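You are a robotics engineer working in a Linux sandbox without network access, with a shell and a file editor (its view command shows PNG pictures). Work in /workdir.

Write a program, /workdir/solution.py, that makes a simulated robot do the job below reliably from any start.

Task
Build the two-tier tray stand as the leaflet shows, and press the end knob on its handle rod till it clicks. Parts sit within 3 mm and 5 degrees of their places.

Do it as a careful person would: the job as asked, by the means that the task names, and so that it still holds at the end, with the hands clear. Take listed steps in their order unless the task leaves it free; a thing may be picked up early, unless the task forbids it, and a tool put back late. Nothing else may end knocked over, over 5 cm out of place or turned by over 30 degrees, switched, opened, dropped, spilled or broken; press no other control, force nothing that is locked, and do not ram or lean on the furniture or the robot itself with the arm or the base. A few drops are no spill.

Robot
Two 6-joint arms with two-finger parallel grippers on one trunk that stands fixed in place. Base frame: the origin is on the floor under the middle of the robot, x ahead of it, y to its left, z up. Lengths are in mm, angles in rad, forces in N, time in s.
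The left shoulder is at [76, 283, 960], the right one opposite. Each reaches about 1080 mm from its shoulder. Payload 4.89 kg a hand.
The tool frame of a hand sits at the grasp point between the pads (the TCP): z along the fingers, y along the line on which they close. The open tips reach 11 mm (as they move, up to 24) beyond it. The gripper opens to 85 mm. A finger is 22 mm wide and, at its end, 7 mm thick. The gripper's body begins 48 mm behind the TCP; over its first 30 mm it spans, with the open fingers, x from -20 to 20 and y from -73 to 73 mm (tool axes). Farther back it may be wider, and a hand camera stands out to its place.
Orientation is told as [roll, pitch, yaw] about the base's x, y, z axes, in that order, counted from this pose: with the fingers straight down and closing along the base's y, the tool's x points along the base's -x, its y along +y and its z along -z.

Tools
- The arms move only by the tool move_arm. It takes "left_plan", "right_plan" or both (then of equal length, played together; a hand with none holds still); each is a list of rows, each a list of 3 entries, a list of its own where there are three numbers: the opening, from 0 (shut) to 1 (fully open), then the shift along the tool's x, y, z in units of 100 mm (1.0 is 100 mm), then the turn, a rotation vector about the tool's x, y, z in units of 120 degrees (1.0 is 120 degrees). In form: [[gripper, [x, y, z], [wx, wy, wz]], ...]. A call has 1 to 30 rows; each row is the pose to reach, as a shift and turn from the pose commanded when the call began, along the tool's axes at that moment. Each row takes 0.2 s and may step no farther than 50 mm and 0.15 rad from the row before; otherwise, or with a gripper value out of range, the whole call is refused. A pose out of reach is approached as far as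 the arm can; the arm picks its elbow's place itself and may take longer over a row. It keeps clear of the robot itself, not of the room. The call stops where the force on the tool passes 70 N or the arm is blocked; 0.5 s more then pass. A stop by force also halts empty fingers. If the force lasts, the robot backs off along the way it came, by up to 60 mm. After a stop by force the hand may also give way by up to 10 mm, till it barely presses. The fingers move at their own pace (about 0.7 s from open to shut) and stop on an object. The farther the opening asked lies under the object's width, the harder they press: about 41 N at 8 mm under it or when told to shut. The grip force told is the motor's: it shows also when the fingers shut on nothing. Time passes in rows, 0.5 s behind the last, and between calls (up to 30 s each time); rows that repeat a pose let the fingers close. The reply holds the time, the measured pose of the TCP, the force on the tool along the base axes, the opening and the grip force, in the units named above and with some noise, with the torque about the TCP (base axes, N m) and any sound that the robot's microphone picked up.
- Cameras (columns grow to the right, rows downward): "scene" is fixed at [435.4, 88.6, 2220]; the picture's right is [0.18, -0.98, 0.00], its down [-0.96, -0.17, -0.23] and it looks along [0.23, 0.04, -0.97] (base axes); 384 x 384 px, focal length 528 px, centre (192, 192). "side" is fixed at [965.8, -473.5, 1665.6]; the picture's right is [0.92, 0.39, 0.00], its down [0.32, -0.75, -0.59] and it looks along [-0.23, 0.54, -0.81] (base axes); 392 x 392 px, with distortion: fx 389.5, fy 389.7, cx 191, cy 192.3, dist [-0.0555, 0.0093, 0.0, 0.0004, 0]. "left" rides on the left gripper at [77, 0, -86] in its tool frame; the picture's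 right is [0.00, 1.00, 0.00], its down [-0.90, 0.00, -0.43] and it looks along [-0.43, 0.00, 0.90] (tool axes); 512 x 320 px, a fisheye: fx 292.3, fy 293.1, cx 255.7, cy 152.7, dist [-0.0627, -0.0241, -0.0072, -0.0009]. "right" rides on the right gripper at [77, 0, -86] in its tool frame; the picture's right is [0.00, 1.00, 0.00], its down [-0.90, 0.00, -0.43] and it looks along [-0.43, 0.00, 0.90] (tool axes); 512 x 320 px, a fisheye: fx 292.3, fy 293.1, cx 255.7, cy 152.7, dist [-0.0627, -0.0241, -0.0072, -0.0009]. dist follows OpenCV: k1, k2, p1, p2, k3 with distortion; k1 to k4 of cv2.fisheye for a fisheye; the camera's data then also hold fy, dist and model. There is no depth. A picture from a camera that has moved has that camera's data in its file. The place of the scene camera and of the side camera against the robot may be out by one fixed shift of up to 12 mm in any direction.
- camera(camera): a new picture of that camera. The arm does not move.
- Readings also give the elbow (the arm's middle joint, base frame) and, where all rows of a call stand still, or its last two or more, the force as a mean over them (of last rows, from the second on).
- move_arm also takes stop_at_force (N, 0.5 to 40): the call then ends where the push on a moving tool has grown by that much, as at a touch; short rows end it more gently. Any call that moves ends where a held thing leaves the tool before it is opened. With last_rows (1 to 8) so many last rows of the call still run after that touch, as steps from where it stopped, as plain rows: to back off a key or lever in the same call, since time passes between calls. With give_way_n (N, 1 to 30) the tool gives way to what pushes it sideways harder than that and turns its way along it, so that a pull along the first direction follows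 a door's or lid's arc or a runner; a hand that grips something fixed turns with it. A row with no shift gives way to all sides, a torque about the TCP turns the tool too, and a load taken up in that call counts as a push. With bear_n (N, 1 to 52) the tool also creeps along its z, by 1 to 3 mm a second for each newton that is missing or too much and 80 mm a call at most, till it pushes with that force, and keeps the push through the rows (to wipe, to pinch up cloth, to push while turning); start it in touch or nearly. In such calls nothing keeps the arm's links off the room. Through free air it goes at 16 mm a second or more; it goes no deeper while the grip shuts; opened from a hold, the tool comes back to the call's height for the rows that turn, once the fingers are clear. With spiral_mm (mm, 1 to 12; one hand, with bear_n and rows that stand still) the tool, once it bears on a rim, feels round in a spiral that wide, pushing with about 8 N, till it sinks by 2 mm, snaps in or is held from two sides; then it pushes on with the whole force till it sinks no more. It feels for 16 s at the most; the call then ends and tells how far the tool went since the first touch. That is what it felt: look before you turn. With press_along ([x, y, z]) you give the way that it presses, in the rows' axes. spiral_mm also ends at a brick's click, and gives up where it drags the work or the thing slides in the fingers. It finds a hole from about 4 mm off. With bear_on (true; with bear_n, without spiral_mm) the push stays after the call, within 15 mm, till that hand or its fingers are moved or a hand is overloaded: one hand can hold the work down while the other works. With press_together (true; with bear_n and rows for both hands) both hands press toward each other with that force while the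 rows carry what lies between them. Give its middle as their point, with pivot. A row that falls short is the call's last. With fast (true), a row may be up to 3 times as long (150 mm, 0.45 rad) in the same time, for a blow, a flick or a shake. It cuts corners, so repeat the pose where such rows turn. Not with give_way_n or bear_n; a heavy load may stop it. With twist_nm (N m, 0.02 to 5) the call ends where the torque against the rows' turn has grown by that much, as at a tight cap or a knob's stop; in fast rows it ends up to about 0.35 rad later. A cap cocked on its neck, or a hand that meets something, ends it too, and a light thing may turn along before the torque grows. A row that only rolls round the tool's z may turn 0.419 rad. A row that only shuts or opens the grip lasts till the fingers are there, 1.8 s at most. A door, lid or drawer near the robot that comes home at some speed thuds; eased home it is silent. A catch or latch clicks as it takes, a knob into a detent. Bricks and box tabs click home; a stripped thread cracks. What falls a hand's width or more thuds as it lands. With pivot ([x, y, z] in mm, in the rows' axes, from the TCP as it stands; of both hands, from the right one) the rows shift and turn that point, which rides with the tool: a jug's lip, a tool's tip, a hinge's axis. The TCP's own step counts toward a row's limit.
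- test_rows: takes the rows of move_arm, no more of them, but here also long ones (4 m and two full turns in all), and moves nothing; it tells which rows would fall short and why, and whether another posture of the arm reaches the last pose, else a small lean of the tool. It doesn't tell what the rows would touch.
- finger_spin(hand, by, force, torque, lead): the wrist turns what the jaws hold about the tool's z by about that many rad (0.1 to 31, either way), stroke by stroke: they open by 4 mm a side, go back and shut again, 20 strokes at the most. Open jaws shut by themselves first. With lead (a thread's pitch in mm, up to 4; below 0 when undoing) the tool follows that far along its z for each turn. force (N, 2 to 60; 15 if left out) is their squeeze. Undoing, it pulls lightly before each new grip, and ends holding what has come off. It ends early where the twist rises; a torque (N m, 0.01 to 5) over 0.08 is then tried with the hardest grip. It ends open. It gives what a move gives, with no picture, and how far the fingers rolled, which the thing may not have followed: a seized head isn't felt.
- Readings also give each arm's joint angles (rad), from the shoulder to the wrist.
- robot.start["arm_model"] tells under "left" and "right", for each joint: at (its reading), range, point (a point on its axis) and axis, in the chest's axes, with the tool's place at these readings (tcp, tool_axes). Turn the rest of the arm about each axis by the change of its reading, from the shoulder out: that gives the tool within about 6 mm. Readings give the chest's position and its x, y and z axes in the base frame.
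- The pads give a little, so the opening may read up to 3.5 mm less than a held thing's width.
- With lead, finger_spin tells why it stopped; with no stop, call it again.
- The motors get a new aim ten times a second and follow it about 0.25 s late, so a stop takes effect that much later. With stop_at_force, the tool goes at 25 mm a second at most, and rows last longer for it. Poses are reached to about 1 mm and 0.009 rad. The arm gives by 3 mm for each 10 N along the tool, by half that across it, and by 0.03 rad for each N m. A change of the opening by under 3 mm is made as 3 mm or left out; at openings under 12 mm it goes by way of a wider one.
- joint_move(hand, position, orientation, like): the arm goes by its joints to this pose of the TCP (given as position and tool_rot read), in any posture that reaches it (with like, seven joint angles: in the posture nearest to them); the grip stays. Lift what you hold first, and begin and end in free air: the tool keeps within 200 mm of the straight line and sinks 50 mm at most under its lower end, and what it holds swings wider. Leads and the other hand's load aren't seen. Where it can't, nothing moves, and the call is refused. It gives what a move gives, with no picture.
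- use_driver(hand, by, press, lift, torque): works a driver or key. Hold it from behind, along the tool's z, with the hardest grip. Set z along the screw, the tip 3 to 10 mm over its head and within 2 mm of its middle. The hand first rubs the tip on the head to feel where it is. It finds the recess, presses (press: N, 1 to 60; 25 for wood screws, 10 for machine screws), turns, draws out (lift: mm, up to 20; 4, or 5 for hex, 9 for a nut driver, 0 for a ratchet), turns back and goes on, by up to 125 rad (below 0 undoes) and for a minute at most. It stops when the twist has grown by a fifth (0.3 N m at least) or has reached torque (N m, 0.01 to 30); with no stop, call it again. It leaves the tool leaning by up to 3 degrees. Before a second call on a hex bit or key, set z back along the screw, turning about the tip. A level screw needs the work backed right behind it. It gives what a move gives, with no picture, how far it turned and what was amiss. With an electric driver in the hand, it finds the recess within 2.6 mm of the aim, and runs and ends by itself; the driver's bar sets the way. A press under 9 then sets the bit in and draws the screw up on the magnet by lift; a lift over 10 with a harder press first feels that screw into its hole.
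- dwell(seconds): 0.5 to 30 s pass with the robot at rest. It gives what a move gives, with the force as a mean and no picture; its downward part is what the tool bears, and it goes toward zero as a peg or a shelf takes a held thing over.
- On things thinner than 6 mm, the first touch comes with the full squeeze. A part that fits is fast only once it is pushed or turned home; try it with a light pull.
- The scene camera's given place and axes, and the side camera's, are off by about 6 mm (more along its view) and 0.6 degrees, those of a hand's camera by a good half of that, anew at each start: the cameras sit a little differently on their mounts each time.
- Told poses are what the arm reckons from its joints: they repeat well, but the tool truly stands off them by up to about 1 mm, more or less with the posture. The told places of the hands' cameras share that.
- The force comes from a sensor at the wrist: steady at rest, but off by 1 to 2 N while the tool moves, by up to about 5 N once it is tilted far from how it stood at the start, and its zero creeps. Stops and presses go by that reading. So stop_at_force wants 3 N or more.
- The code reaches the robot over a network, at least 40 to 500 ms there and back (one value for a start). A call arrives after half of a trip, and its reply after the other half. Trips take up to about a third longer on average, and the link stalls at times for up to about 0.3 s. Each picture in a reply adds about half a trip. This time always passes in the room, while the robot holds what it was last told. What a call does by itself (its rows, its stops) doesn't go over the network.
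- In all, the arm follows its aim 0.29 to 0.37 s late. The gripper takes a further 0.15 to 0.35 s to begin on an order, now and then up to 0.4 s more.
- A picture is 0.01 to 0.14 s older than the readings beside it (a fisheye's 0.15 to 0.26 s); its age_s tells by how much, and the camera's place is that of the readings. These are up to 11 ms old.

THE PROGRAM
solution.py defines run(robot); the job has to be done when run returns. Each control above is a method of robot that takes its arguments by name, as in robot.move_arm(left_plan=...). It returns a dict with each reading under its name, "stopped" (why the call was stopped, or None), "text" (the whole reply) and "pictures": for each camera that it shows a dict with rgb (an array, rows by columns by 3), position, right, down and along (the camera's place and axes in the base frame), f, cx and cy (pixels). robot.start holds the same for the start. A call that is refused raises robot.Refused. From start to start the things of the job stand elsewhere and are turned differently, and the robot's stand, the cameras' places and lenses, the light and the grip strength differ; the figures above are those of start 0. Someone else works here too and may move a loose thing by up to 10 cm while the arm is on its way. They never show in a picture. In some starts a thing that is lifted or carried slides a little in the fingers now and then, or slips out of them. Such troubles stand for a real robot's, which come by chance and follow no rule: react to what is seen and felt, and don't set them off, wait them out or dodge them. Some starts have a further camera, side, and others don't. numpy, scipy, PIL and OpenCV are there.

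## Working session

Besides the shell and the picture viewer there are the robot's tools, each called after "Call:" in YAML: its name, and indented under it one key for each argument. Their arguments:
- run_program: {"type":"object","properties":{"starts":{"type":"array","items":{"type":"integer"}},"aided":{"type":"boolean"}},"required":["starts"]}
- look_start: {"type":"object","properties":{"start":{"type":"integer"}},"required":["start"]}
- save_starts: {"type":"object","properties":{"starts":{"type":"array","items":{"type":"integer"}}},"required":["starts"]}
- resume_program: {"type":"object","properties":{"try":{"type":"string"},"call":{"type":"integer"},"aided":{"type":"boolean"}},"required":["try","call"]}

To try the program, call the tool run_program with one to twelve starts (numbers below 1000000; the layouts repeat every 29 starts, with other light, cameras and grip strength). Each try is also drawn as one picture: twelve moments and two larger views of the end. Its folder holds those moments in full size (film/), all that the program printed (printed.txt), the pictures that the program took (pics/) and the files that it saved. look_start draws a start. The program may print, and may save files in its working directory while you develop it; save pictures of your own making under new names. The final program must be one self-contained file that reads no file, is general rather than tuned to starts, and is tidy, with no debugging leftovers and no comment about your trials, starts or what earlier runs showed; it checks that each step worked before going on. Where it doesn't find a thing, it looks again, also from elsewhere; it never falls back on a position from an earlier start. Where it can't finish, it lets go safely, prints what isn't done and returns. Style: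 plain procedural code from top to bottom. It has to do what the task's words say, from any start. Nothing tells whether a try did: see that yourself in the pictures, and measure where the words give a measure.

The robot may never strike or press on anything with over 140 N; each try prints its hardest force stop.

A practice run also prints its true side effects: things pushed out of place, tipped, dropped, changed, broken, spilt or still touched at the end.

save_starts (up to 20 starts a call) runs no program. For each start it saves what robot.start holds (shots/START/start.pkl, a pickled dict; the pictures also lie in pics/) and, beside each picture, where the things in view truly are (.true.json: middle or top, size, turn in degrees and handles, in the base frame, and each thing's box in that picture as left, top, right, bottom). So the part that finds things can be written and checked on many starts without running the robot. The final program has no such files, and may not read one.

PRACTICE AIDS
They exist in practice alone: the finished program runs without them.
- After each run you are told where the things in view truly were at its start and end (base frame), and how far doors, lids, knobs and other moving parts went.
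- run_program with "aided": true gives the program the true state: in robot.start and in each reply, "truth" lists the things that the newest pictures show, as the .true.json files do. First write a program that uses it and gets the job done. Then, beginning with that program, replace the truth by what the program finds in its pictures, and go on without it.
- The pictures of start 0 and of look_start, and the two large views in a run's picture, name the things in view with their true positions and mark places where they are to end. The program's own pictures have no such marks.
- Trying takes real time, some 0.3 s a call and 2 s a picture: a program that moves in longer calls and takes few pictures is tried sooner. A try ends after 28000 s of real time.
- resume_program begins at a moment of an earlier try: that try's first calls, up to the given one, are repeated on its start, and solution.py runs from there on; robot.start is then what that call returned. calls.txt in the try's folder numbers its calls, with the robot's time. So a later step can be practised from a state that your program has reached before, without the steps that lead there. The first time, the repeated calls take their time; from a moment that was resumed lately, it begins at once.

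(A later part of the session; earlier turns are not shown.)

Call:
run_program:
  starts: [1001,1002,1003,1004,1005,1006,1007,1008,1009,1010,1011,1012]
  aided: false

```text
start 1001: the program ran to its end; ended at 589 s after 292 calls; force stops 0; side effects: none; picture: runs/037_start1001/film.png
truly, at the start (base frame, mm): wide pine tray middle [881.0, 205.0, 758.0], turned -103.0 degrees; narrow pine tray middle [766.0, 507.0, 758.0], turned -174.0 degrees; pine upright middle [732.0, -89.0, 761.0], turned -173.0 degrees; pine upright middle [742.0, -179.0, 761.0], turned -173.0 degrees; handle rod middle [701.0, 147.0, 764.0], turned 176.0 degrees; end knob middle [779.0, 9.0, 751.0], turned -29.0 degrees; rod rest middle [701.0, 153.0, 752.0], turned -94.0 degrees; batten rest middle [743.0, -133.0, 748.0], turned -83.0 degrees
truly, at the end (base frame, mm): wide pine tray middle [840.0, 171.0, 758.0], turned -90.0 degrees; narrow pine tray middle [840.0, 170.0, 883.0], turned -90.0 degrees; pine upright middle [840.0, 40.0, 855.0], turned -90.0 degrees; pine upright middle [841.0, 302.0, 855.0], turned -90.0 degrees; handle rod middle [841.0, 175.0, 945.0], turned 180.0 degrees; end knob middle [841.0, 21.0, 945.0], turned 180.0 degrees; rod rest middle [701.0, 153.0, 752.0], turned -94.0 degrees

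start 1002: the program ran to its end; ended at 598 s after 316 calls; force stops 0; side effects: none; picture: runs/037_start1002/film.png
truly, at the start (base frame, mm): wide pine tray middle [860.0, 137.0, 758.0], turned -87.0 degrees; narrow pine tray middle [760.0, 431.0, 758.0], turned -5.0 degrees; pine upright middle [887.0, -114.0, 761.0], turned 151.0 degrees; pine upright middle [843.0, -193.0, 761.0], turned 151.0 degrees; handle rod middle [668.0, 91.0, 764.0], turned -174.0 degrees; end knob middle [699.0, -210.0, 751.0], turned -56.0 degrees; rod rest middle [667.0, 97.0, 752.0], turned -84.0 degrees; batten rest middle [871.0, -157.0, 748.0], turned -119.0 degrees
truly, at the end (base frame, mm): wide pine tray middle [860.0, 137.0, 758.0], turned -87.0 degrees; narrow pine tray middle [860.0, 136.0, 883.0], turned -87.0 degrees; pine upright middle [852.0, 267.0, 855.0], turned -87.0 degrees; pine upright middle [867.0, 6.0, 855.0], turned -87.0 degrees; handle rod middle [859.0, 142.0, 945.0], turned 3.0 degrees; end knob middle [869.0, -12.0, 945.0], turned -177.0 degrees

start 1003: the program ran to its end; ended at 622 s after 294 calls; force stops 0; side effects: none; picture: runs/037_start1003/film.png
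truly, at the start (base frame, mm): wide pine tray middle [874.0, 120.0, 758.0], turned -95.0 degrees; narrow pine tray middle [910.0, 454.0, 758.0], turned 166.0 degrees; pine upright middle [863.0, -150.0, 761.0], turned -173.0 degrees; pine upright middle [874.0, -239.0, 761.0], turned -173.0 degrees; handle rod middle [711.0, 272.0, 764.0], turned -174.0 degrees; end knob middle [672.0, 37.0, 751.0], turned 88.0 degrees; rod rest middle [710.0, 279.0, 752.0], turned -84.0 degrees; batten rest middle [875.0, -193.0, 748.0], turned -83.0 degrees
truly, at the end (base frame, mm): wide pine tray middle [874.0, 120.0, 758.0], turned -95.0 degrees; narrow pine tray middle [874.0, 119.0, 883.0], turned 85.0 degrees; pine upright middle [863.0, -11.0, 855.0], turned -95.0 degrees; pine upright middle [885.0, 250.0, 855.0], turned -95.0 degrees; handle rod middle [874.0, 126.0, 945.0], turned -5.0 degrees; end knob middle [861.0, -27.0, 945.0], turned -5.0 degrees; rod rest middle [711.0, 279.0, 752.0], turned -85.0 degrees
knob: the part slipped out of the right hand

start 1004: the program ran to its end; ended at 538 s after 296 calls; force stops 0; side effects: none; picture: runs/037_start1004/film.png
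truly, at the start (base frame, mm): wide pine tray middle [877.0, 30.0, 758.0], turned -100.0 degrees; narrow pine tray middle [824.0, 421.0, 758.0], turned 124.0 degrees; pine upright middle [880.0, -300.0, 761.0], turned 155.0 degrees; pine upright middle [842.0, -381.0, 761.0], turned 155.0 degrees; handle rod middle [692.0, -5.0, 764.0], turned 180.0 degrees; end knob middle [945.0, -167.0, 751.0], turned 162.0 degrees; batten rest middle [867.0, -343.0, 748.0], turned -115.0 degrees; rod rest middle [692.0, 2.0, 752.0], turned -90.0 degrees
truly, at the end (base frame, mm): wide pine tray middle [839.0, 87.0, 758.0], turned -90.0 degrees; narrow pine tray middle [839.0, 87.0, 883.0], turned 90.0 degrees; pine upright middle [838.0, 218.0, 855.0], turned -90.0 degrees; pine upright middle [839.0, -44.0, 855.0], turned -90.0 degrees; handle rod middle [839.0, 92.0, 945.0], turned 0.0 degrees; end knob middle [839.0, -62.0, 945.0], turned 0.0 degrees; batten rest middle [867.0, -343.0, 748.0], turned -115.0 degrees

start 1005: the program ran to its end; ended at 529 s after 274 calls; force stops 0; side effects: none; picture: runs/037_start1005/film.png
truly, at the start (base frame, mm): wide pine tray middle [825.0, 166.0, 758.0], turned 79.0 degrees; narrow pine tray middle [793.0, 500.0, 758.0], turned 163.0 degrees; pine upright middle [842.0, -102.0, 761.0], turned -179.0 degrees; pine upright middle [843.0, -192.0, 761.0], turned -179.0 degrees; handle rod middle [660.0, 171.0, 764.0], turned -174.0 degrees; end knob middle [667.0, -34.0, 751.0], turned 24.0 degrees; batten rest middle [849.0, -147.0, 748.0], turned -89.0 degrees; rod rest middle [658.0, 178.0, 752.0], turned -84.0 degrees
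truly, at the end (base frame, mm): wide pine tray middle [839.0, 100.0, 758.0], turned 90.0 degrees; narrow pine tray middle [839.0, 99.0, 883.0], turned 90.0 degrees; pine upright middle [839.0, -32.0, 855.0], turned -90.0 degrees; pine upright middle [839.0, 230.0, 855.0], turned -90.0 degrees; handle rod middle [839.0, 104.0, 945.0], turned 0.0 degrees; end knob middle [839.0, -50.0, 945.0], turned -180.0 degrees; rod rest middle [659.0, 178.0, 752.0], turned -83.0 degrees

start 1006: the program ran to its end; ended at 640 s after 305 calls; force stops 0; side effects: none; picture: runs/037_start1006/film.png
truly, at the start (base frame, mm): wide pine tray middle [886.0, 25.0, 758.0], turned -113.0 degrees; narrow pine tray middle [847.0, 364.0, 758.0], turned 157.0 degrees; pine upright middle [788.0, -236.0, 761.0], turned 153.0 degrees; pine upright middle [747.0, -317.0, 761.0], turned 153.0 degrees; handle rod middle [641.0, 72.0, 764.0], turned -175.0 degrees; end knob middle [635.0, -137.0, 751.0], turned 102.0 degrees; batten rest middle [773.0, -279.0, 748.0], turned -117.0 degrees; rod rest middle [639.0, 78.0, 752.0], turned -85.0 degrees
truly, at the end (base frame, mm): wide pine tray middle [840.0, 89.0, 758.0], turned -90.0 degrees; narrow pine tray middle [840.0, 89.0, 883.0], turned -90.0 degrees; pine upright middle [840.0, 220.0, 855.0], turned -90.0 degrees; pine upright middle [840.0, -42.0, 855.0], turned -90.0 degrees; handle rod middle [840.0, 94.0, 945.0], turned 0.0 degrees; end knob middle [840.0, -60.0, 945.0], turned 0.0 degrees; batten rest middle [773.0, -279.0, 748.0], turned -117.0 degrees

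start 1007: the program ran to its end; ended at 638 s after 281 calls; force stops 0; side effects: none; picture: runs/037_start1007/film.png
truly, at the start (base frame, mm): wide pine tray middle [879.0, 32.0, 758.0], turned 180.0 degrees; narrow pine tray middle [826.0, 426.0, 758.0], turned -170.0 degrees; pine upright middle [798.0, -176.0, 761.0], turned -151.0 degrees; pine upright middle [843.0, -255.0, 761.0], turned -151.0 degrees; handle rod middle [692.0, 146.0, 764.0], turned -175.0 degrees; end knob middle [755.0, 294.0, 751.0], turned -91.0 degrees; batten rest middle [826.0, -212.0, 748.0], turned -61.0 degrees; rod rest middle [691.0, 152.0, 752.0], turned -85.0 degrees
truly, at the end (base frame, mm): wide pine tray middle [840.0, 100.0, 758.0], turned -90.0 degrees; narrow pine tray middle [840.0, 100.0, 883.0], turned -90.0 degrees; pine upright middle [840.0, -31.0, 855.0], turned -90.0 degrees; pine upright middle [840.0, 231.0, 855.0], turned -90.0 degrees; handle rod middle [840.0, 106.0, 945.0], turned 0.0 degrees; end knob middle [839.0, -48.0, 945.0], turned 180.0 degrees; rod rest middle [691.0, 152.0, 752.0], turned -85.0 degrees

start 1008: the program ran to its end; ended at 668 s after 356 calls; force stops 0; side effects: none; picture: runs/037_start1008/film.png
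truly, at the start (base frame, mm): wide pine tray middle [850.0, 148.0, 758.0], turned 95.0 degrees; narrow pine tray middle [794.0, 420.0, 758.0], turned 6.0 degrees; pine upright middle [821.0, -188.0, 761.0], turned -163.0 degrees; pine upright middle [847.0, -275.0, 761.0], turned -163.0 degrees; handle rod middle [692.0, 164.0, 764.0], turned 175.0 degrees; end knob middle [803.0, -60.0, 751.0], turned -172.0 degrees; rod rest middle [692.0, 170.0, 752.0], turned -95.0 degrees; batten rest middle [840.0, -230.0, 748.0], turned -73.0 degrees
truly, at the end (base frame, mm): wide pine tray middle [845.0, 206.0, 758.0], turned 95.0 degrees; narrow pine tray middle [846.0, 206.0, 883.0], turned 95.0 degrees; pine upright middle [856.0, 75.0, 855.0], turned -85.0 degrees; pine upright middle [835.0, 336.0, 855.0], turned -85.0 degrees; handle rod middle [845.0, 211.0, 945.0], turned 5.0 degrees; end knob middle [859.0, 57.0, 945.0], turned 5.0 degrees; rod rest middle [693.0, 170.0, 752.0], turned -95.0 degrees
knob: the part slipped out of the right hand

start 1009: the program ran to its end; ended at 556 s after 297 calls; force stops 0; side effects: none; picture: runs/037_start1009/film.png
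truly, at the start (base frame, mm): wide pine tray middle [918.0, 77.0, 758.0], turned -88.0 degrees; narrow pine tray middle [897.0, 416.0, 758.0], turned 149.0 degrees; pine upright middle [898.0, -161.0, 761.0], turned 156.0 degrees; pine upright middle [862.0, -243.0, 761.0], turned 156.0 degrees; handle rod middle [691.0, 150.0, 764.0], turned -178.0 degrees; end knob middle [931.0, -392.0, 751.0], turned -116.0 degrees; rod rest middle [690.0, 156.0, 752.0], turned -88.0 degrees
truly, at the end (base frame, mm): wide pine tray middle [840.0, 100.0, 758.0], turned -90.0 degrees; narrow pine tray middle [840.0, 100.0, 883.0], turned 90.0 degrees; pine upright middle [840.0, -31.0, 855.0], turned -90.0 degrees; pine upright middle [840.0, 231.0, 855.0], turned -90.0 degrees; handle rod middle [839.0, 105.0, 945.0], turned 0.0 degrees; end knob middle [839.0, -49.0, 945.0], turned -180.0 degrees; rod rest middle [690.0, 156.0, 752.0], turned -88.0 degrees

start 1010: the program ran to its end; ended at 513 s after 262 calls; force stops 0; side effects: none; picture: runs/037_start1010/film.png
truly, at the start (base frame, mm): wide pine tray middle [824.0, 83.0, 758.0], turned -95.0 degrees; narrow pine tray middle [841.0, 452.0, 758.0], turned 83.0 degrees; pine upright middle [852.0, -208.0, 761.0], turned -175.0 degrees; pine upright middle [859.0, -298.0, 761.0], turned -175.0 degrees; handle rod middle [668.0, 101.0, 764.0], turned -173.0 degrees; end knob middle [951.0, -106.0, 751.0], turned 125.0 degrees; rod rest middle [666.0, 108.0, 752.0], turned -83.0 degrees; batten rest middle [862.0, -253.0, 748.0], turned -85.0 degrees
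truly, at the end (base frame, mm): wide pine tray middle [824.0, 83.0, 758.0], turned -95.0 degrees; narrow pine tray middle [824.0, 82.0, 883.0], turned 85.0 degrees; pine upright middle [812.0, -48.0, 855.0], turned -95.0 degrees; pine upright middle [836.0, 213.0, 855.0], turned -95.0 degrees; handle rod middle [824.0, 87.0, 945.0], turned -5.0 degrees; end knob middle [810.0, -66.0, 945.0], turned -5.0 degrees

start 1011: the program ran to its end; ended at 616 s after 300 calls; force stops 0; side effects: none; picture: runs/037_start1011/film.png
truly, at the start (base frame, mm): wide pine tray middle [854.0, 79.0, 758.0], turned 64.0 degrees; narrow pine tray middle [816.0, 455.0, 758.0], turned 8.0 degrees; pine upright middle [841.0, -183.0, 761.0], turned -167.0 degrees; pine upright middle [862.0, -270.0, 761.0], turned -167.0 degrees; handle rod middle [644.0, 204.0, 764.0], turned 174.0 degrees; end knob middle [670.0, -33.0, 751.0], turned -106.0 degrees; rod rest middle [644.0, 210.0, 752.0], turned -97.0 degrees; batten rest middle [858.0, -225.0, 748.0], turned -77.0 degrees
truly, at the end (base frame, mm): wide pine tray middle [840.0, 101.0, 758.0], turned 90.0 degrees; narrow pine tray middle [840.0, 101.0, 883.0], turned 90.0 degrees; pine upright middle [839.0, -30.0, 855.0], turned -90.0 degrees; pine upright middle [841.0, 232.0, 855.0], turned -90.0 degrees; handle rod middle [840.0, 107.0, 945.0], turned 0.0 degrees; end knob middle [839.0, -47.0, 945.0], turned 180.0 degrees; rod rest middle [645.0, 210.0, 752.0], turned -97.0 degrees

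start 1012: the program ran to its end; ended at 644 s after 296 calls; force stops 0; side effects: none; picture: runs/037_start1012/film.png
truly, at the start (base frame, mm): wide pine tray middle [876.0, 87.0, 758.0], turned 101.0 degrees; narrow pine tray middle [839.0, 461.0, 758.0], turned -19.0 degrees; pine upright middle [813.0, -207.0, 761.0], turned 164.0 degrees; pine upright middle [787.0, -294.0, 761.0], turned 164.0 degrees; handle rod middle [731.0, 109.0, 764.0], turned -180.0 degrees; end knob middle [683.0, 84.0, 751.0], turned 42.0 degrees; batten rest middle [806.0, -252.0, 748.0], turned -106.0 degrees; rod rest middle [730.0, 115.0, 752.0], turned -90.0 degrees
truly, at the end (base frame, mm): wide pine tray middle [860.0, 100.0, 758.0], turned 90.0 degrees; narrow pine tray middle [860.0, 99.0, 883.0], turned -90.0 degrees; pine upright middle [861.0, -31.0, 855.0], turned -90.0 degrees; pine upright middle [860.0, 230.0, 855.0], turned -90.0 degrees; handle rod middle [860.0, 104.0, 945.0], turned -180.0 degrees; end knob middle [861.0, -50.0, 945.0], turned 0.0 degrees; batten rest middle [806.0, -252.0, 748.0], turned -106.0 degrees
```

```bash
cd /workdir && md5sum solution.py final_v1.py && wc -l solution.py && ls runs | tail -15 && ls runs/037_start1008
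```

```text
34766e908bf3aef23088d3b82c0e699d  solution.py
34766e908bf3aef23088d3b82c0e699d  final_v1.py
2076 solution.py
035_start93
035_start94
036_start85
037_start1001
037_start1002
037_start1003
037_start1004
037_start1005
037_start1006
037_start1007
037_start1008
037_start1009
037_start1010
037_start1011
037_start1012
calls.txt
film
film.png
pics
printed.txt
solution.py
```

View /workdir/runs/037_start1008/film.png

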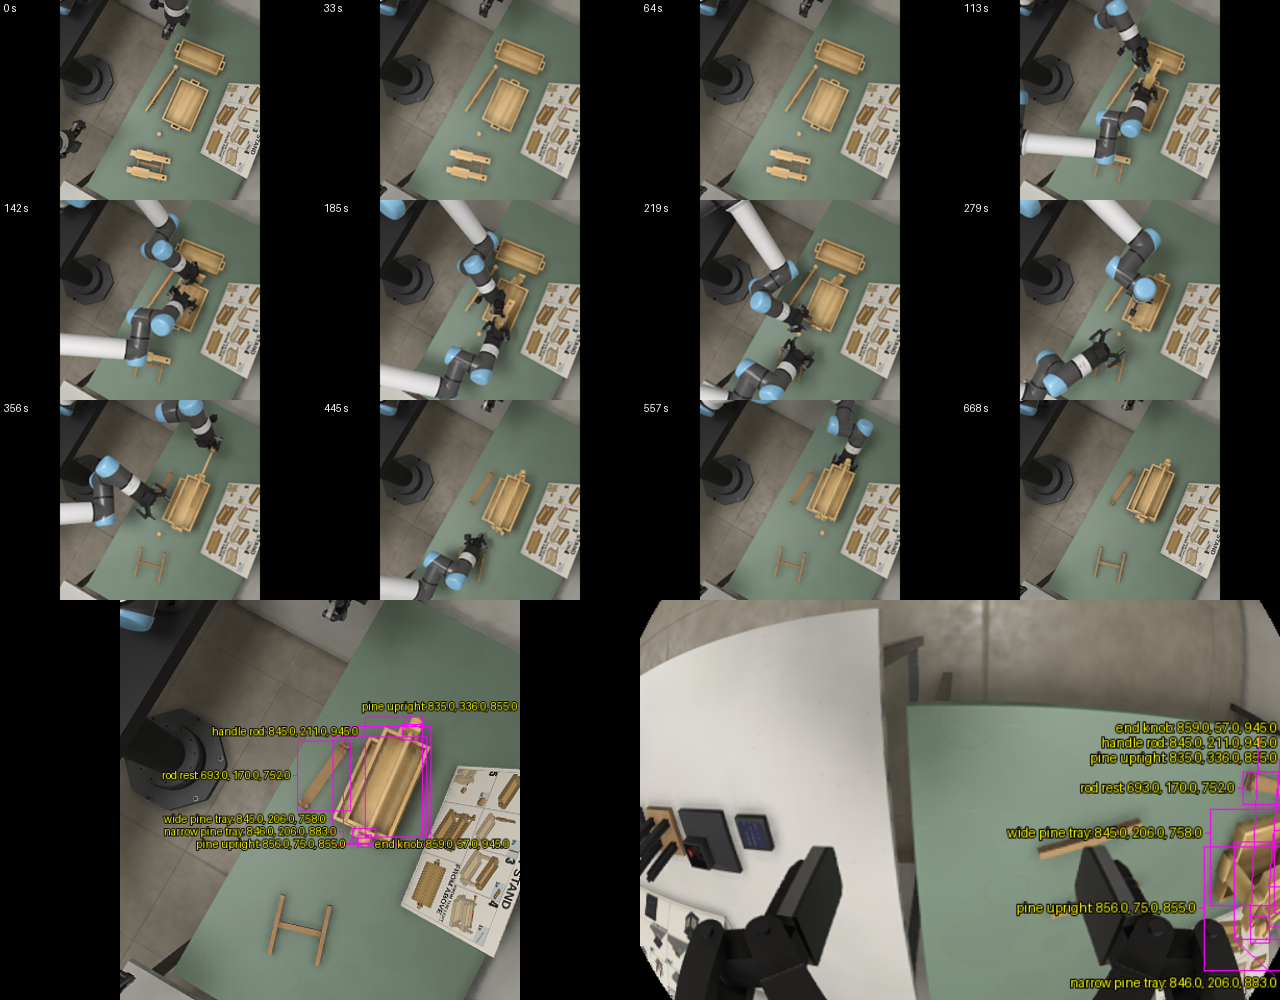

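```bash
cd /workdir && cat runs/037_start1008/printed.txt; echo ------; cat runs/037_start1003/printed.txt; echo -----; grep -n "make_way" -n solution.py; sed -n '/^def make_way/,/^def /p' solution.py
```

```text
knob: the part slipped out of the right hand
------
knob: the part slipped out of the right hand
-----
1411:def make_way(knob, room):
1449:            if not (kind == "knob" and make_way(part, room)):
def make_way(knob, room):
    """Slide the stand to the left by its lug, as far as it takes to get at a knob that it shuts in."""
    stand = STATE["stand"]
    T = stand @ tool_pose((0, 146, 26), (0, -0.57, -0.82), X)
    for distance in (60, 120, 180, 240):
        STATE["stand"] = further = stand @ shift(y=distance)
        lane = at(stand, box_points([((-85, 165, 0), (85, 145 + distance, 0))], 10))
        helps = (room_at(room, lane) > 3 and gap_to(built_parts(), middle(knob)[None]) > 30
                 and reaches("left", T, further @ inverse(stand) @ T) and best_grasp(knob, dict.fromkeys(SIDE, any_grasps), room))
        STATE["stand"] = stand
        if helps:
            break
    else:
        return False
    STATE["grip"]["left"] = 64
    travel("left", T @ shift(z=-90), STATE["table"] + 300)
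    move("left", T, pace=5, stop_at_force=8)
    set_grip("left", 0)
    move("left", further @ inverse(stand) @ T, pace=6, rest=1)
    STATE["stand"] = further
    let_go("left", 64, 90)
    park("left")
    measure(look_closely(at(further, 150 * Z)))
    return True


def fetch(kind, wanted):
```

Call:
run_program:
  starts: [1013,1014,1015,1016,1017,1018,1019,1020,1021,1022,1023,1024]

```text
start 1013: the program ran to its end; ended at 579 s after 312 calls; force stops 0; side effects: none; picture: runs/038_start1013/film.png
truly, at the start (base frame, mm): wide pine tray middle [897.0, 70.0, 758.0], turned -89.0 degrees; narrow pine tray middle [889.0, 429.0, 758.0], turned -80.0 degrees; pine upright middle [815.0, -168.0, 761.0], turned 177.0 degrees; pine upright middle [810.0, -258.0, 761.0], turned 177.0 degrees; handle rod middle [772.0, 201.0, 764.0], turned -179.0 degrees; end knob middle [725.0, -41.0, 751.0], turned 75.0 degrees; rod rest middle [771.0, 208.0, 752.0], turned -89.0 degrees; batten rest middle [819.0, -213.0, 748.0], turned -93.0 degrees
truly, at the end (base frame, mm): wide pine tray middle [890.0, 119.0, 758.0], turned -90.0 degrees; narrow pine tray middle [890.0, 119.0, 883.0], turned -90.0 degrees; pine upright middle [891.0, -12.0, 855.0], turned -90.0 degrees; pine upright middle [890.0, 250.0, 855.0], turned -90.0 degrees; handle rod middle [891.0, 124.0, 945.0], turned 0.0 degrees; end knob middle [891.0, -30.0, 945.0], turned 0.0 degrees; rod rest middle [772.0, 208.0, 752.0], turned -90.0 degrees
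narrow: the part slipped out of the left hand

start 1014: the program ran to its end; ended at 500 s after 293 calls; force stops 0; side effects: none; picture: runs/038_start1014/film.png
truly, at the start (base frame, mm): wide pine tray middle [817.0, 19.0, 758.0], turned -94.0 degrees; narrow pine tray middle [943.0, 334.0, 758.0], turned 91.0 degrees; pine upright middle [706.0, -225.0, 761.0], turned 176.0 degrees; pine upright middle [700.0, -315.0, 761.0], turned 176.0 degrees; handle rod middle [672.0, 149.0, 764.0], turned -172.0 degrees; end knob middle [681.0, -109.0, 751.0], turned 134.0 degrees; rod rest middle [670.0, 155.0, 752.0], turned -82.0 degrees; batten rest middle [710.0, -271.0, 748.0], turned -94.0 degrees
truly, at the end (base frame, mm): wide pine tray middle [816.0, 17.0, 758.0], turned -93.0 degrees; narrow pine tray middle [816.0, 16.0, 883.0], turned 87.0 degrees; pine upright middle [809.0, -114.0, 855.0], turned -93.0 degrees; pine upright middle [824.0, 147.0, 855.0], turned -93.0 degrees; handle rod middle [817.0, 21.0, 945.0], turned -3.0 degrees; end knob middle [808.0, -133.0, 945.0], turned -3.0 degrees; batten rest middle [710.0, -271.0, 748.0], turned -94.0 degrees; rod rest middle [671.0, 155.0, 752.0], turned -82.0 degrees

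start 1015: the program ran to its end; ended at 670 s after 299 calls; force stops 0; side effects: none; picture: runs/038_start1015/film.png
truly, at the start (base frame, mm): wide pine tray middle [851.0, 130.0, 758.0], turned 66.0 degrees; narrow pine tray middle [819.0, 474.0, 758.0], turned 46.0 degrees; pine upright middle [795.0, -192.0, 761.0], turned 146.0 degrees; pine upright middle [745.0, -267.0, 761.0], turned 146.0 degrees; handle rod middle [681.0, 159.0, 764.0], turned -180.0 degrees; end knob middle [631.0, 56.0, 751.0], turned 78.0 degrees; batten rest middle [776.0, -233.0, 748.0], turned -124.0 degrees; rod rest middle [680.0, 165.0, 752.0], turned -90.0 degrees
truly, at the end (base frame, mm): wide pine tray middle [840.0, 99.0, 758.0], turned 90.0 degrees; narrow pine tray middle [840.0, 98.0, 883.0], turned 90.0 degrees; pine upright middle [841.0, -32.0, 855.0], turned -90.0 degrees; pine upright middle [841.0, 229.0, 855.0], turned -90.0 degrees; handle rod middle [841.0, 103.0, 945.0], turned 0.0 degrees; end knob middle [841.0, -51.0, 945.0], turned 0.0 degrees; batten rest middle [776.0, -233.0, 748.0], turned -124.0 degrees; rod rest middle [680.0, 165.0, 752.0], turned -90.0 degrees

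start 1016: the program ran to its end; ended at 490 s after 274 calls; force stops 0; side effects: none; picture: runs/038_start1016/film.png
truly, at the start (base frame, mm): wide pine tray middle [831.0, 17.0, 758.0], turned -78.0 degrees; narrow pine tray middle [802.0, 345.0, 758.0], turned 48.0 degrees; pine upright middle [773.0, -302.0, 761.0], turned -171.0 degrees; pine upright middle [787.0, -391.0, 761.0], turned -171.0 degrees; handle rod middle [675.0, -61.0, 764.0], turned 176.0 degrees; end knob middle [798.0, -180.0, 751.0], turned -80.0 degrees; batten rest middle [786.0, -345.0, 748.0], turned -81.0 degrees; rod rest middle [675.0, -54.0, 752.0], turned -94.0 degrees
truly, at the end (base frame, mm): wide pine tray middle [839.0, 30.0, 758.0], turned -90.0 degrees; narrow pine tray middle [839.0, 30.0, 883.0], turned 90.0 degrees; pine upright middle [839.0, 161.0, 855.0], turned -90.0 degrees; pine upright middle [839.0, -101.0, 855.0], turned -90.0 degrees; handle rod middle [839.0, 34.0, 945.0], turned 0.0 degrees; end knob middle [838.0, -120.0, 945.0], turned 180.0 degrees; batten rest middle [786.0, -346.0, 748.0], turned -81.0 degrees

start 1017: the program ran to its end; ended at 495 s after 269 calls; force stops 0; side effects: none; picture: runs/038_start1017/film.png
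truly, at the start (base frame, mm): wide pine tray middle [852.0, 57.0, 758.0], turned -89.0 degrees; narrow pine tray middle [908.0, 395.0, 758.0], turned 1.0 degrees; pine upright middle [813.0, -236.0, 761.0], turned 174.0 degrees; pine upright middle [805.0, -325.0, 761.0], turned 174.0 degrees; handle rod middle [684.0, 75.0, 764.0], turned -169.0 degrees; end knob middle [775.0, -138.0, 751.0], turned -28.0 degrees; batten rest middle [815.0, -281.0, 748.0], turned -96.0 degrees; rod rest middle [682.0, 81.0, 752.0], turned -79.0 degrees
truly, at the end (base frame, mm): wide pine tray middle [851.0, 57.0, 758.0], turned -89.0 degrees; narrow pine tray middle [851.0, 56.0, 883.0], turned 91.0 degrees; pine upright middle [849.0, 187.0, 855.0], turned -89.0 degrees; pine upright middle [854.0, -74.0, 855.0], turned -89.0 degrees; handle rod middle [851.0, 61.0, 945.0], turned 1.0 degrees; end knob middle [855.0, -93.0, 945.0], turned -179.0 degrees; batten rest middle [815.0, -281.0, 748.0], turned -96.0 degrees

start 1018: the program ran to its end; ended at 474 s after 280 calls; force stops 0; side effects: none; picture: runs/038_start1018/film.png
truly, at the start (base frame, mm): wide pine tray middle [818.0, 78.0, 758.0], turned -92.0 degrees; narrow pine tray middle [853.0, 515.0, 758.0], turned 45.0 degrees; pine upright middle [797.0, -175.0, 761.0], turned 164.0 degrees; pine upright middle [772.0, -262.0, 761.0], turned 164.0 degrees; handle rod middle [673.0, 191.0, 764.0], turned -171.0 degrees; end knob middle [832.0, -369.0, 751.0], turned -97.0 degrees; rod rest middle [671.0, 197.0, 752.0], turned -81.0 degrees; batten rest middle [791.0, -220.0, 748.0], turned -106.0 degrees
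truly, at the end (base frame, mm): wide pine tray middle [818.0, 78.0, 758.0], turned -92.0 degrees; narrow pine tray middle [817.0, 77.0, 883.0], turned 88.0 degrees; pine upright middle [812.0, -53.0, 855.0], turned -92.0 degrees; pine upright middle [822.0, 209.0, 855.0], turned -92.0 degrees; handle rod middle [817.0, 83.0, 945.0], turned -2.0 degrees; end knob middle [812.0, -71.0, 945.0], turned 178.0 degrees; rod rest middle [671.0, 197.0, 752.0], turned -81.0 degrees; batten rest middle [791.0, -220.0, 748.0], turned -106.0 degrees

start 1019: the program ran to its end; ended at 704 s after 327 calls; force stops 0; side effects: none; picture: runs/038_start1019/film.png
truly, at the start (base frame, mm): wide pine tray middle [895.0, 229.0, 758.0], turned -101.0 degrees; narrow pine tray middle [789.0, 570.0, 758.0], turned -113.0 degrees; pine upright middle [695.0, -70.0, 761.0], turned -176.0 degrees; pine upright middle [702.0, -160.0, 761.0], turned -176.0 degrees; handle rod middle [652.0, 203.0, 764.0], turned -171.0 degrees; end knob middle [723.0, 217.0, 751.0], turned -19.0 degrees; batten rest middle [705.0, -114.0, 748.0], turned -86.0 degrees; rod rest middle [651.0, 209.0, 752.0], turned -81.0 degrees
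truly, at the end (base frame, mm): wide pine tray middle [839.0, 122.0, 758.0], turned -90.0 degrees; narrow pine tray middle [839.0, 121.0, 883.0], turned -90.0 degrees; pine upright middle [839.0, -9.0, 855.0], turned -90.0 degrees; pine upright middle [839.0, 252.0, 855.0], turned -90.0 degrees; handle rod middle [839.0, 127.0, 945.0], turned 0.0 degrees; end knob middle [839.0, -27.0, 945.0], turned 0.0 degrees; rod rest middle [650.0, 209.0, 752.0], turned -81.0 degrees
wide: the wide tray is not where it was put

start 1020: the program ran to its end; ended at 541 s after 316 calls; force stops 0; side effects: none; picture: runs/038_start1020/film.png
truly, at the start (base frame, mm): wide pine tray middle [880.0, 144.0, 758.0], turned -90.0 degrees; narrow pine tray middle [887.0, 438.0, 758.0], turned -25.0 degrees; pine upright middle [731.0, -140.0, 761.0], turned -151.0 degrees; pine upright middle [775.0, -219.0, 761.0], turned -151.0 degrees; handle rod middle [666.0, 180.0, 764.0], turned -180.0 degrees; end knob middle [912.0, -49.0, 751.0], turned 131.0 degrees; rod rest middle [666.0, 186.0, 752.0], turned -90.0 degrees; batten rest middle [759.0, -177.0, 748.0], turned -61.0 degrees
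truly, at the end (base frame, mm): wide pine tray middle [840.0, 119.0, 758.0], turned -90.0 degrees; narrow pine tray middle [840.0, 119.0, 883.0], turned -90.0 degrees; pine upright middle [841.0, 250.0, 855.0], turned -90.0 degrees; pine upright middle [839.0, -12.0, 855.0], turned -90.0 degrees; handle rod middle [840.0, 125.0, 945.0], turned 0.0 degrees; end knob middle [839.0, -29.0, 945.0], turned 0.0 degrees; rod rest middle [666.0, 186.0, 752.0], turned -90.0 degrees
narrow: the part slipped out of the left hand

start 1021: the program ran to its end; ended at 524 s after 288 calls; force stops 0; side effects: none; picture: runs/038_start1021/film.png
truly, at the start (base frame, mm): wide pine tray middle [842.0, 31.0, 758.0], turned 97.0 degrees; narrow pine tray middle [829.0, 396.0, 758.0], turned -108.0 degrees; pine upright middle [786.0, -218.0, 761.0], turned 162.0 degrees; pine upright middle [758.0, -304.0, 761.0], turned 162.0 degrees; handle rod middle [678.0, 86.0, 764.0], turned 177.0 degrees; end knob middle [635.0, -131.0, 751.0], turned 10.0 degrees; rod rest middle [677.0, 92.0, 752.0], turned -93.0 degrees; batten rest middle [778.0, -263.0, 748.0], turned -108.0 degrees
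truly, at the end (base frame, mm): wide pine tray middle [851.0, 91.0, 758.0], turned 90.0 degrees; narrow pine tray middle [851.0, 90.0, 883.0], turned -90.0 degrees; pine upright middle [851.0, -40.0, 855.0], turned -90.0 degrees; pine upright middle [851.0, 221.0, 855.0], turned -90.0 degrees; handle rod middle [851.0, 95.0, 945.0], turned 0.0 degrees; end knob middle [851.0, -59.0, 945.0], turned -180.0 degrees; batten rest middle [778.0, -263.0, 748.0], turned -108.0 degrees

start 1022: the program ran to its end; ended at 453 s after 269 calls; force stops 0; side effects: none; picture: runs/038_start1022/film.png
truly, at the start (base frame, mm): wide pine tray middle [836.0, 162.0, 758.0], turned -90.0 degrees; narrow pine tray middle [792.0, 554.0, 758.0], turned 18.0 degrees; pine upright middle [780.0, -184.0, 761.0], turned 176.0 degrees; pine upright middle [775.0, -274.0, 761.0], turned 176.0 degrees; handle rod middle [683.0, 94.0, 764.0], turned -179.0 degrees; end knob middle [825.0, -109.0, 751.0], turned 7.0 degrees; batten rest middle [784.0, -230.0, 748.0], turned -94.0 degrees; rod rest middle [683.0, 101.0, 752.0], turned -89.0 degrees; leaflet middle [1087.0, 245.0, 873.0], turned -95.0 degrees
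truly, at the end (base frame, mm): wide pine tray middle [836.0, 162.0, 758.0], turned -90.0 degrees; narrow pine tray middle [836.0, 162.0, 883.0], turned 91.0 degrees; pine upright middle [837.0, 31.0, 855.0], turned -90.0 degrees; pine upright middle [835.0, 293.0, 855.0], turned -90.0 degrees; handle rod middle [836.0, 168.0, 945.0], turned 0.0 degrees; end knob middle [837.0, 14.0, 945.0], turned -180.0 degrees; batten rest middle [784.0, -229.0, 748.0], turned -94.0 degrees

start 1023: the program ran to its end; ended at 567 s after 284 calls; force stops 0; side effects: none; picture: runs/038_start1023/film.png
truly, at the start (base frame, mm): wide pine tray middle [884.0, 109.0, 758.0], turned -96.0 degrees; narrow pine tray middle [834.0, 501.0, 758.0], turned 135.0 degrees; pine upright middle [758.0, -115.0, 761.0], turned -172.0 degrees; pine upright middle [771.0, -204.0, 761.0], turned -172.0 degrees; handle rod middle [707.0, 126.0, 764.0], turned 176.0 degrees; end knob middle [757.0, -284.0, 751.0], turned 132.0 degrees; batten rest middle [771.0, -158.0, 748.0], turned -82.0 degrees; rod rest middle [707.0, 132.0, 752.0], turned -94.0 degrees
truly, at the end (base frame, mm): wide pine tray middle [840.0, 102.0, 758.0], turned -90.0 degrees; narrow pine tray middle [841.0, 101.0, 883.0], turned 90.0 degrees; pine upright middle [841.0, -29.0, 855.0], turned -90.0 degrees; pine upright middle [840.0, 232.0, 855.0], turned -90.0 degrees; handle rod middle [841.0, 106.0, 945.0], turned -180.0 degrees; end knob middle [842.0, -48.0, 945.0], turned 0.0 degrees

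start 1024: the program ran to its end; ended at 612 s after 296 calls; force stops 0; side effects: none; picture: runs/038_start1024/film.png
truly, at the start (base frame, mm): wide pine tray middle [929.0, 128.0, 758.0], turned -103.0 degrees; narrow pine tray middle [916.0, 505.0, 758.0], turned 144.0 degrees; pine upright middle [929.0, -175.0, 761.0], turned 177.0 degrees; pine upright middle [925.0, -265.0, 761.0], turned 177.0 degrees; handle rod middle [736.0, 158.0, 764.0], turned 179.0 degrees; end knob middle [917.0, -79.0, 751.0], turned 163.0 degrees; rod rest middle [736.0, 165.0, 752.0], turned -91.0 degrees
truly, at the end (base frame, mm): wide pine tray middle [870.0, 102.0, 758.0], turned -90.0 degrees; narrow pine tray middle [870.0, 101.0, 883.0], turned 90.0 degrees; pine upright middle [870.0, -29.0, 855.0], turned -90.0 degrees; pine upright middle [871.0, 232.0, 855.0], turned -90.0 degrees; handle rod middle [870.0, 108.0, 945.0], turned 0.0 degrees; end knob middle [870.0, -46.0, 945.0], turned 0.0 degrees
```

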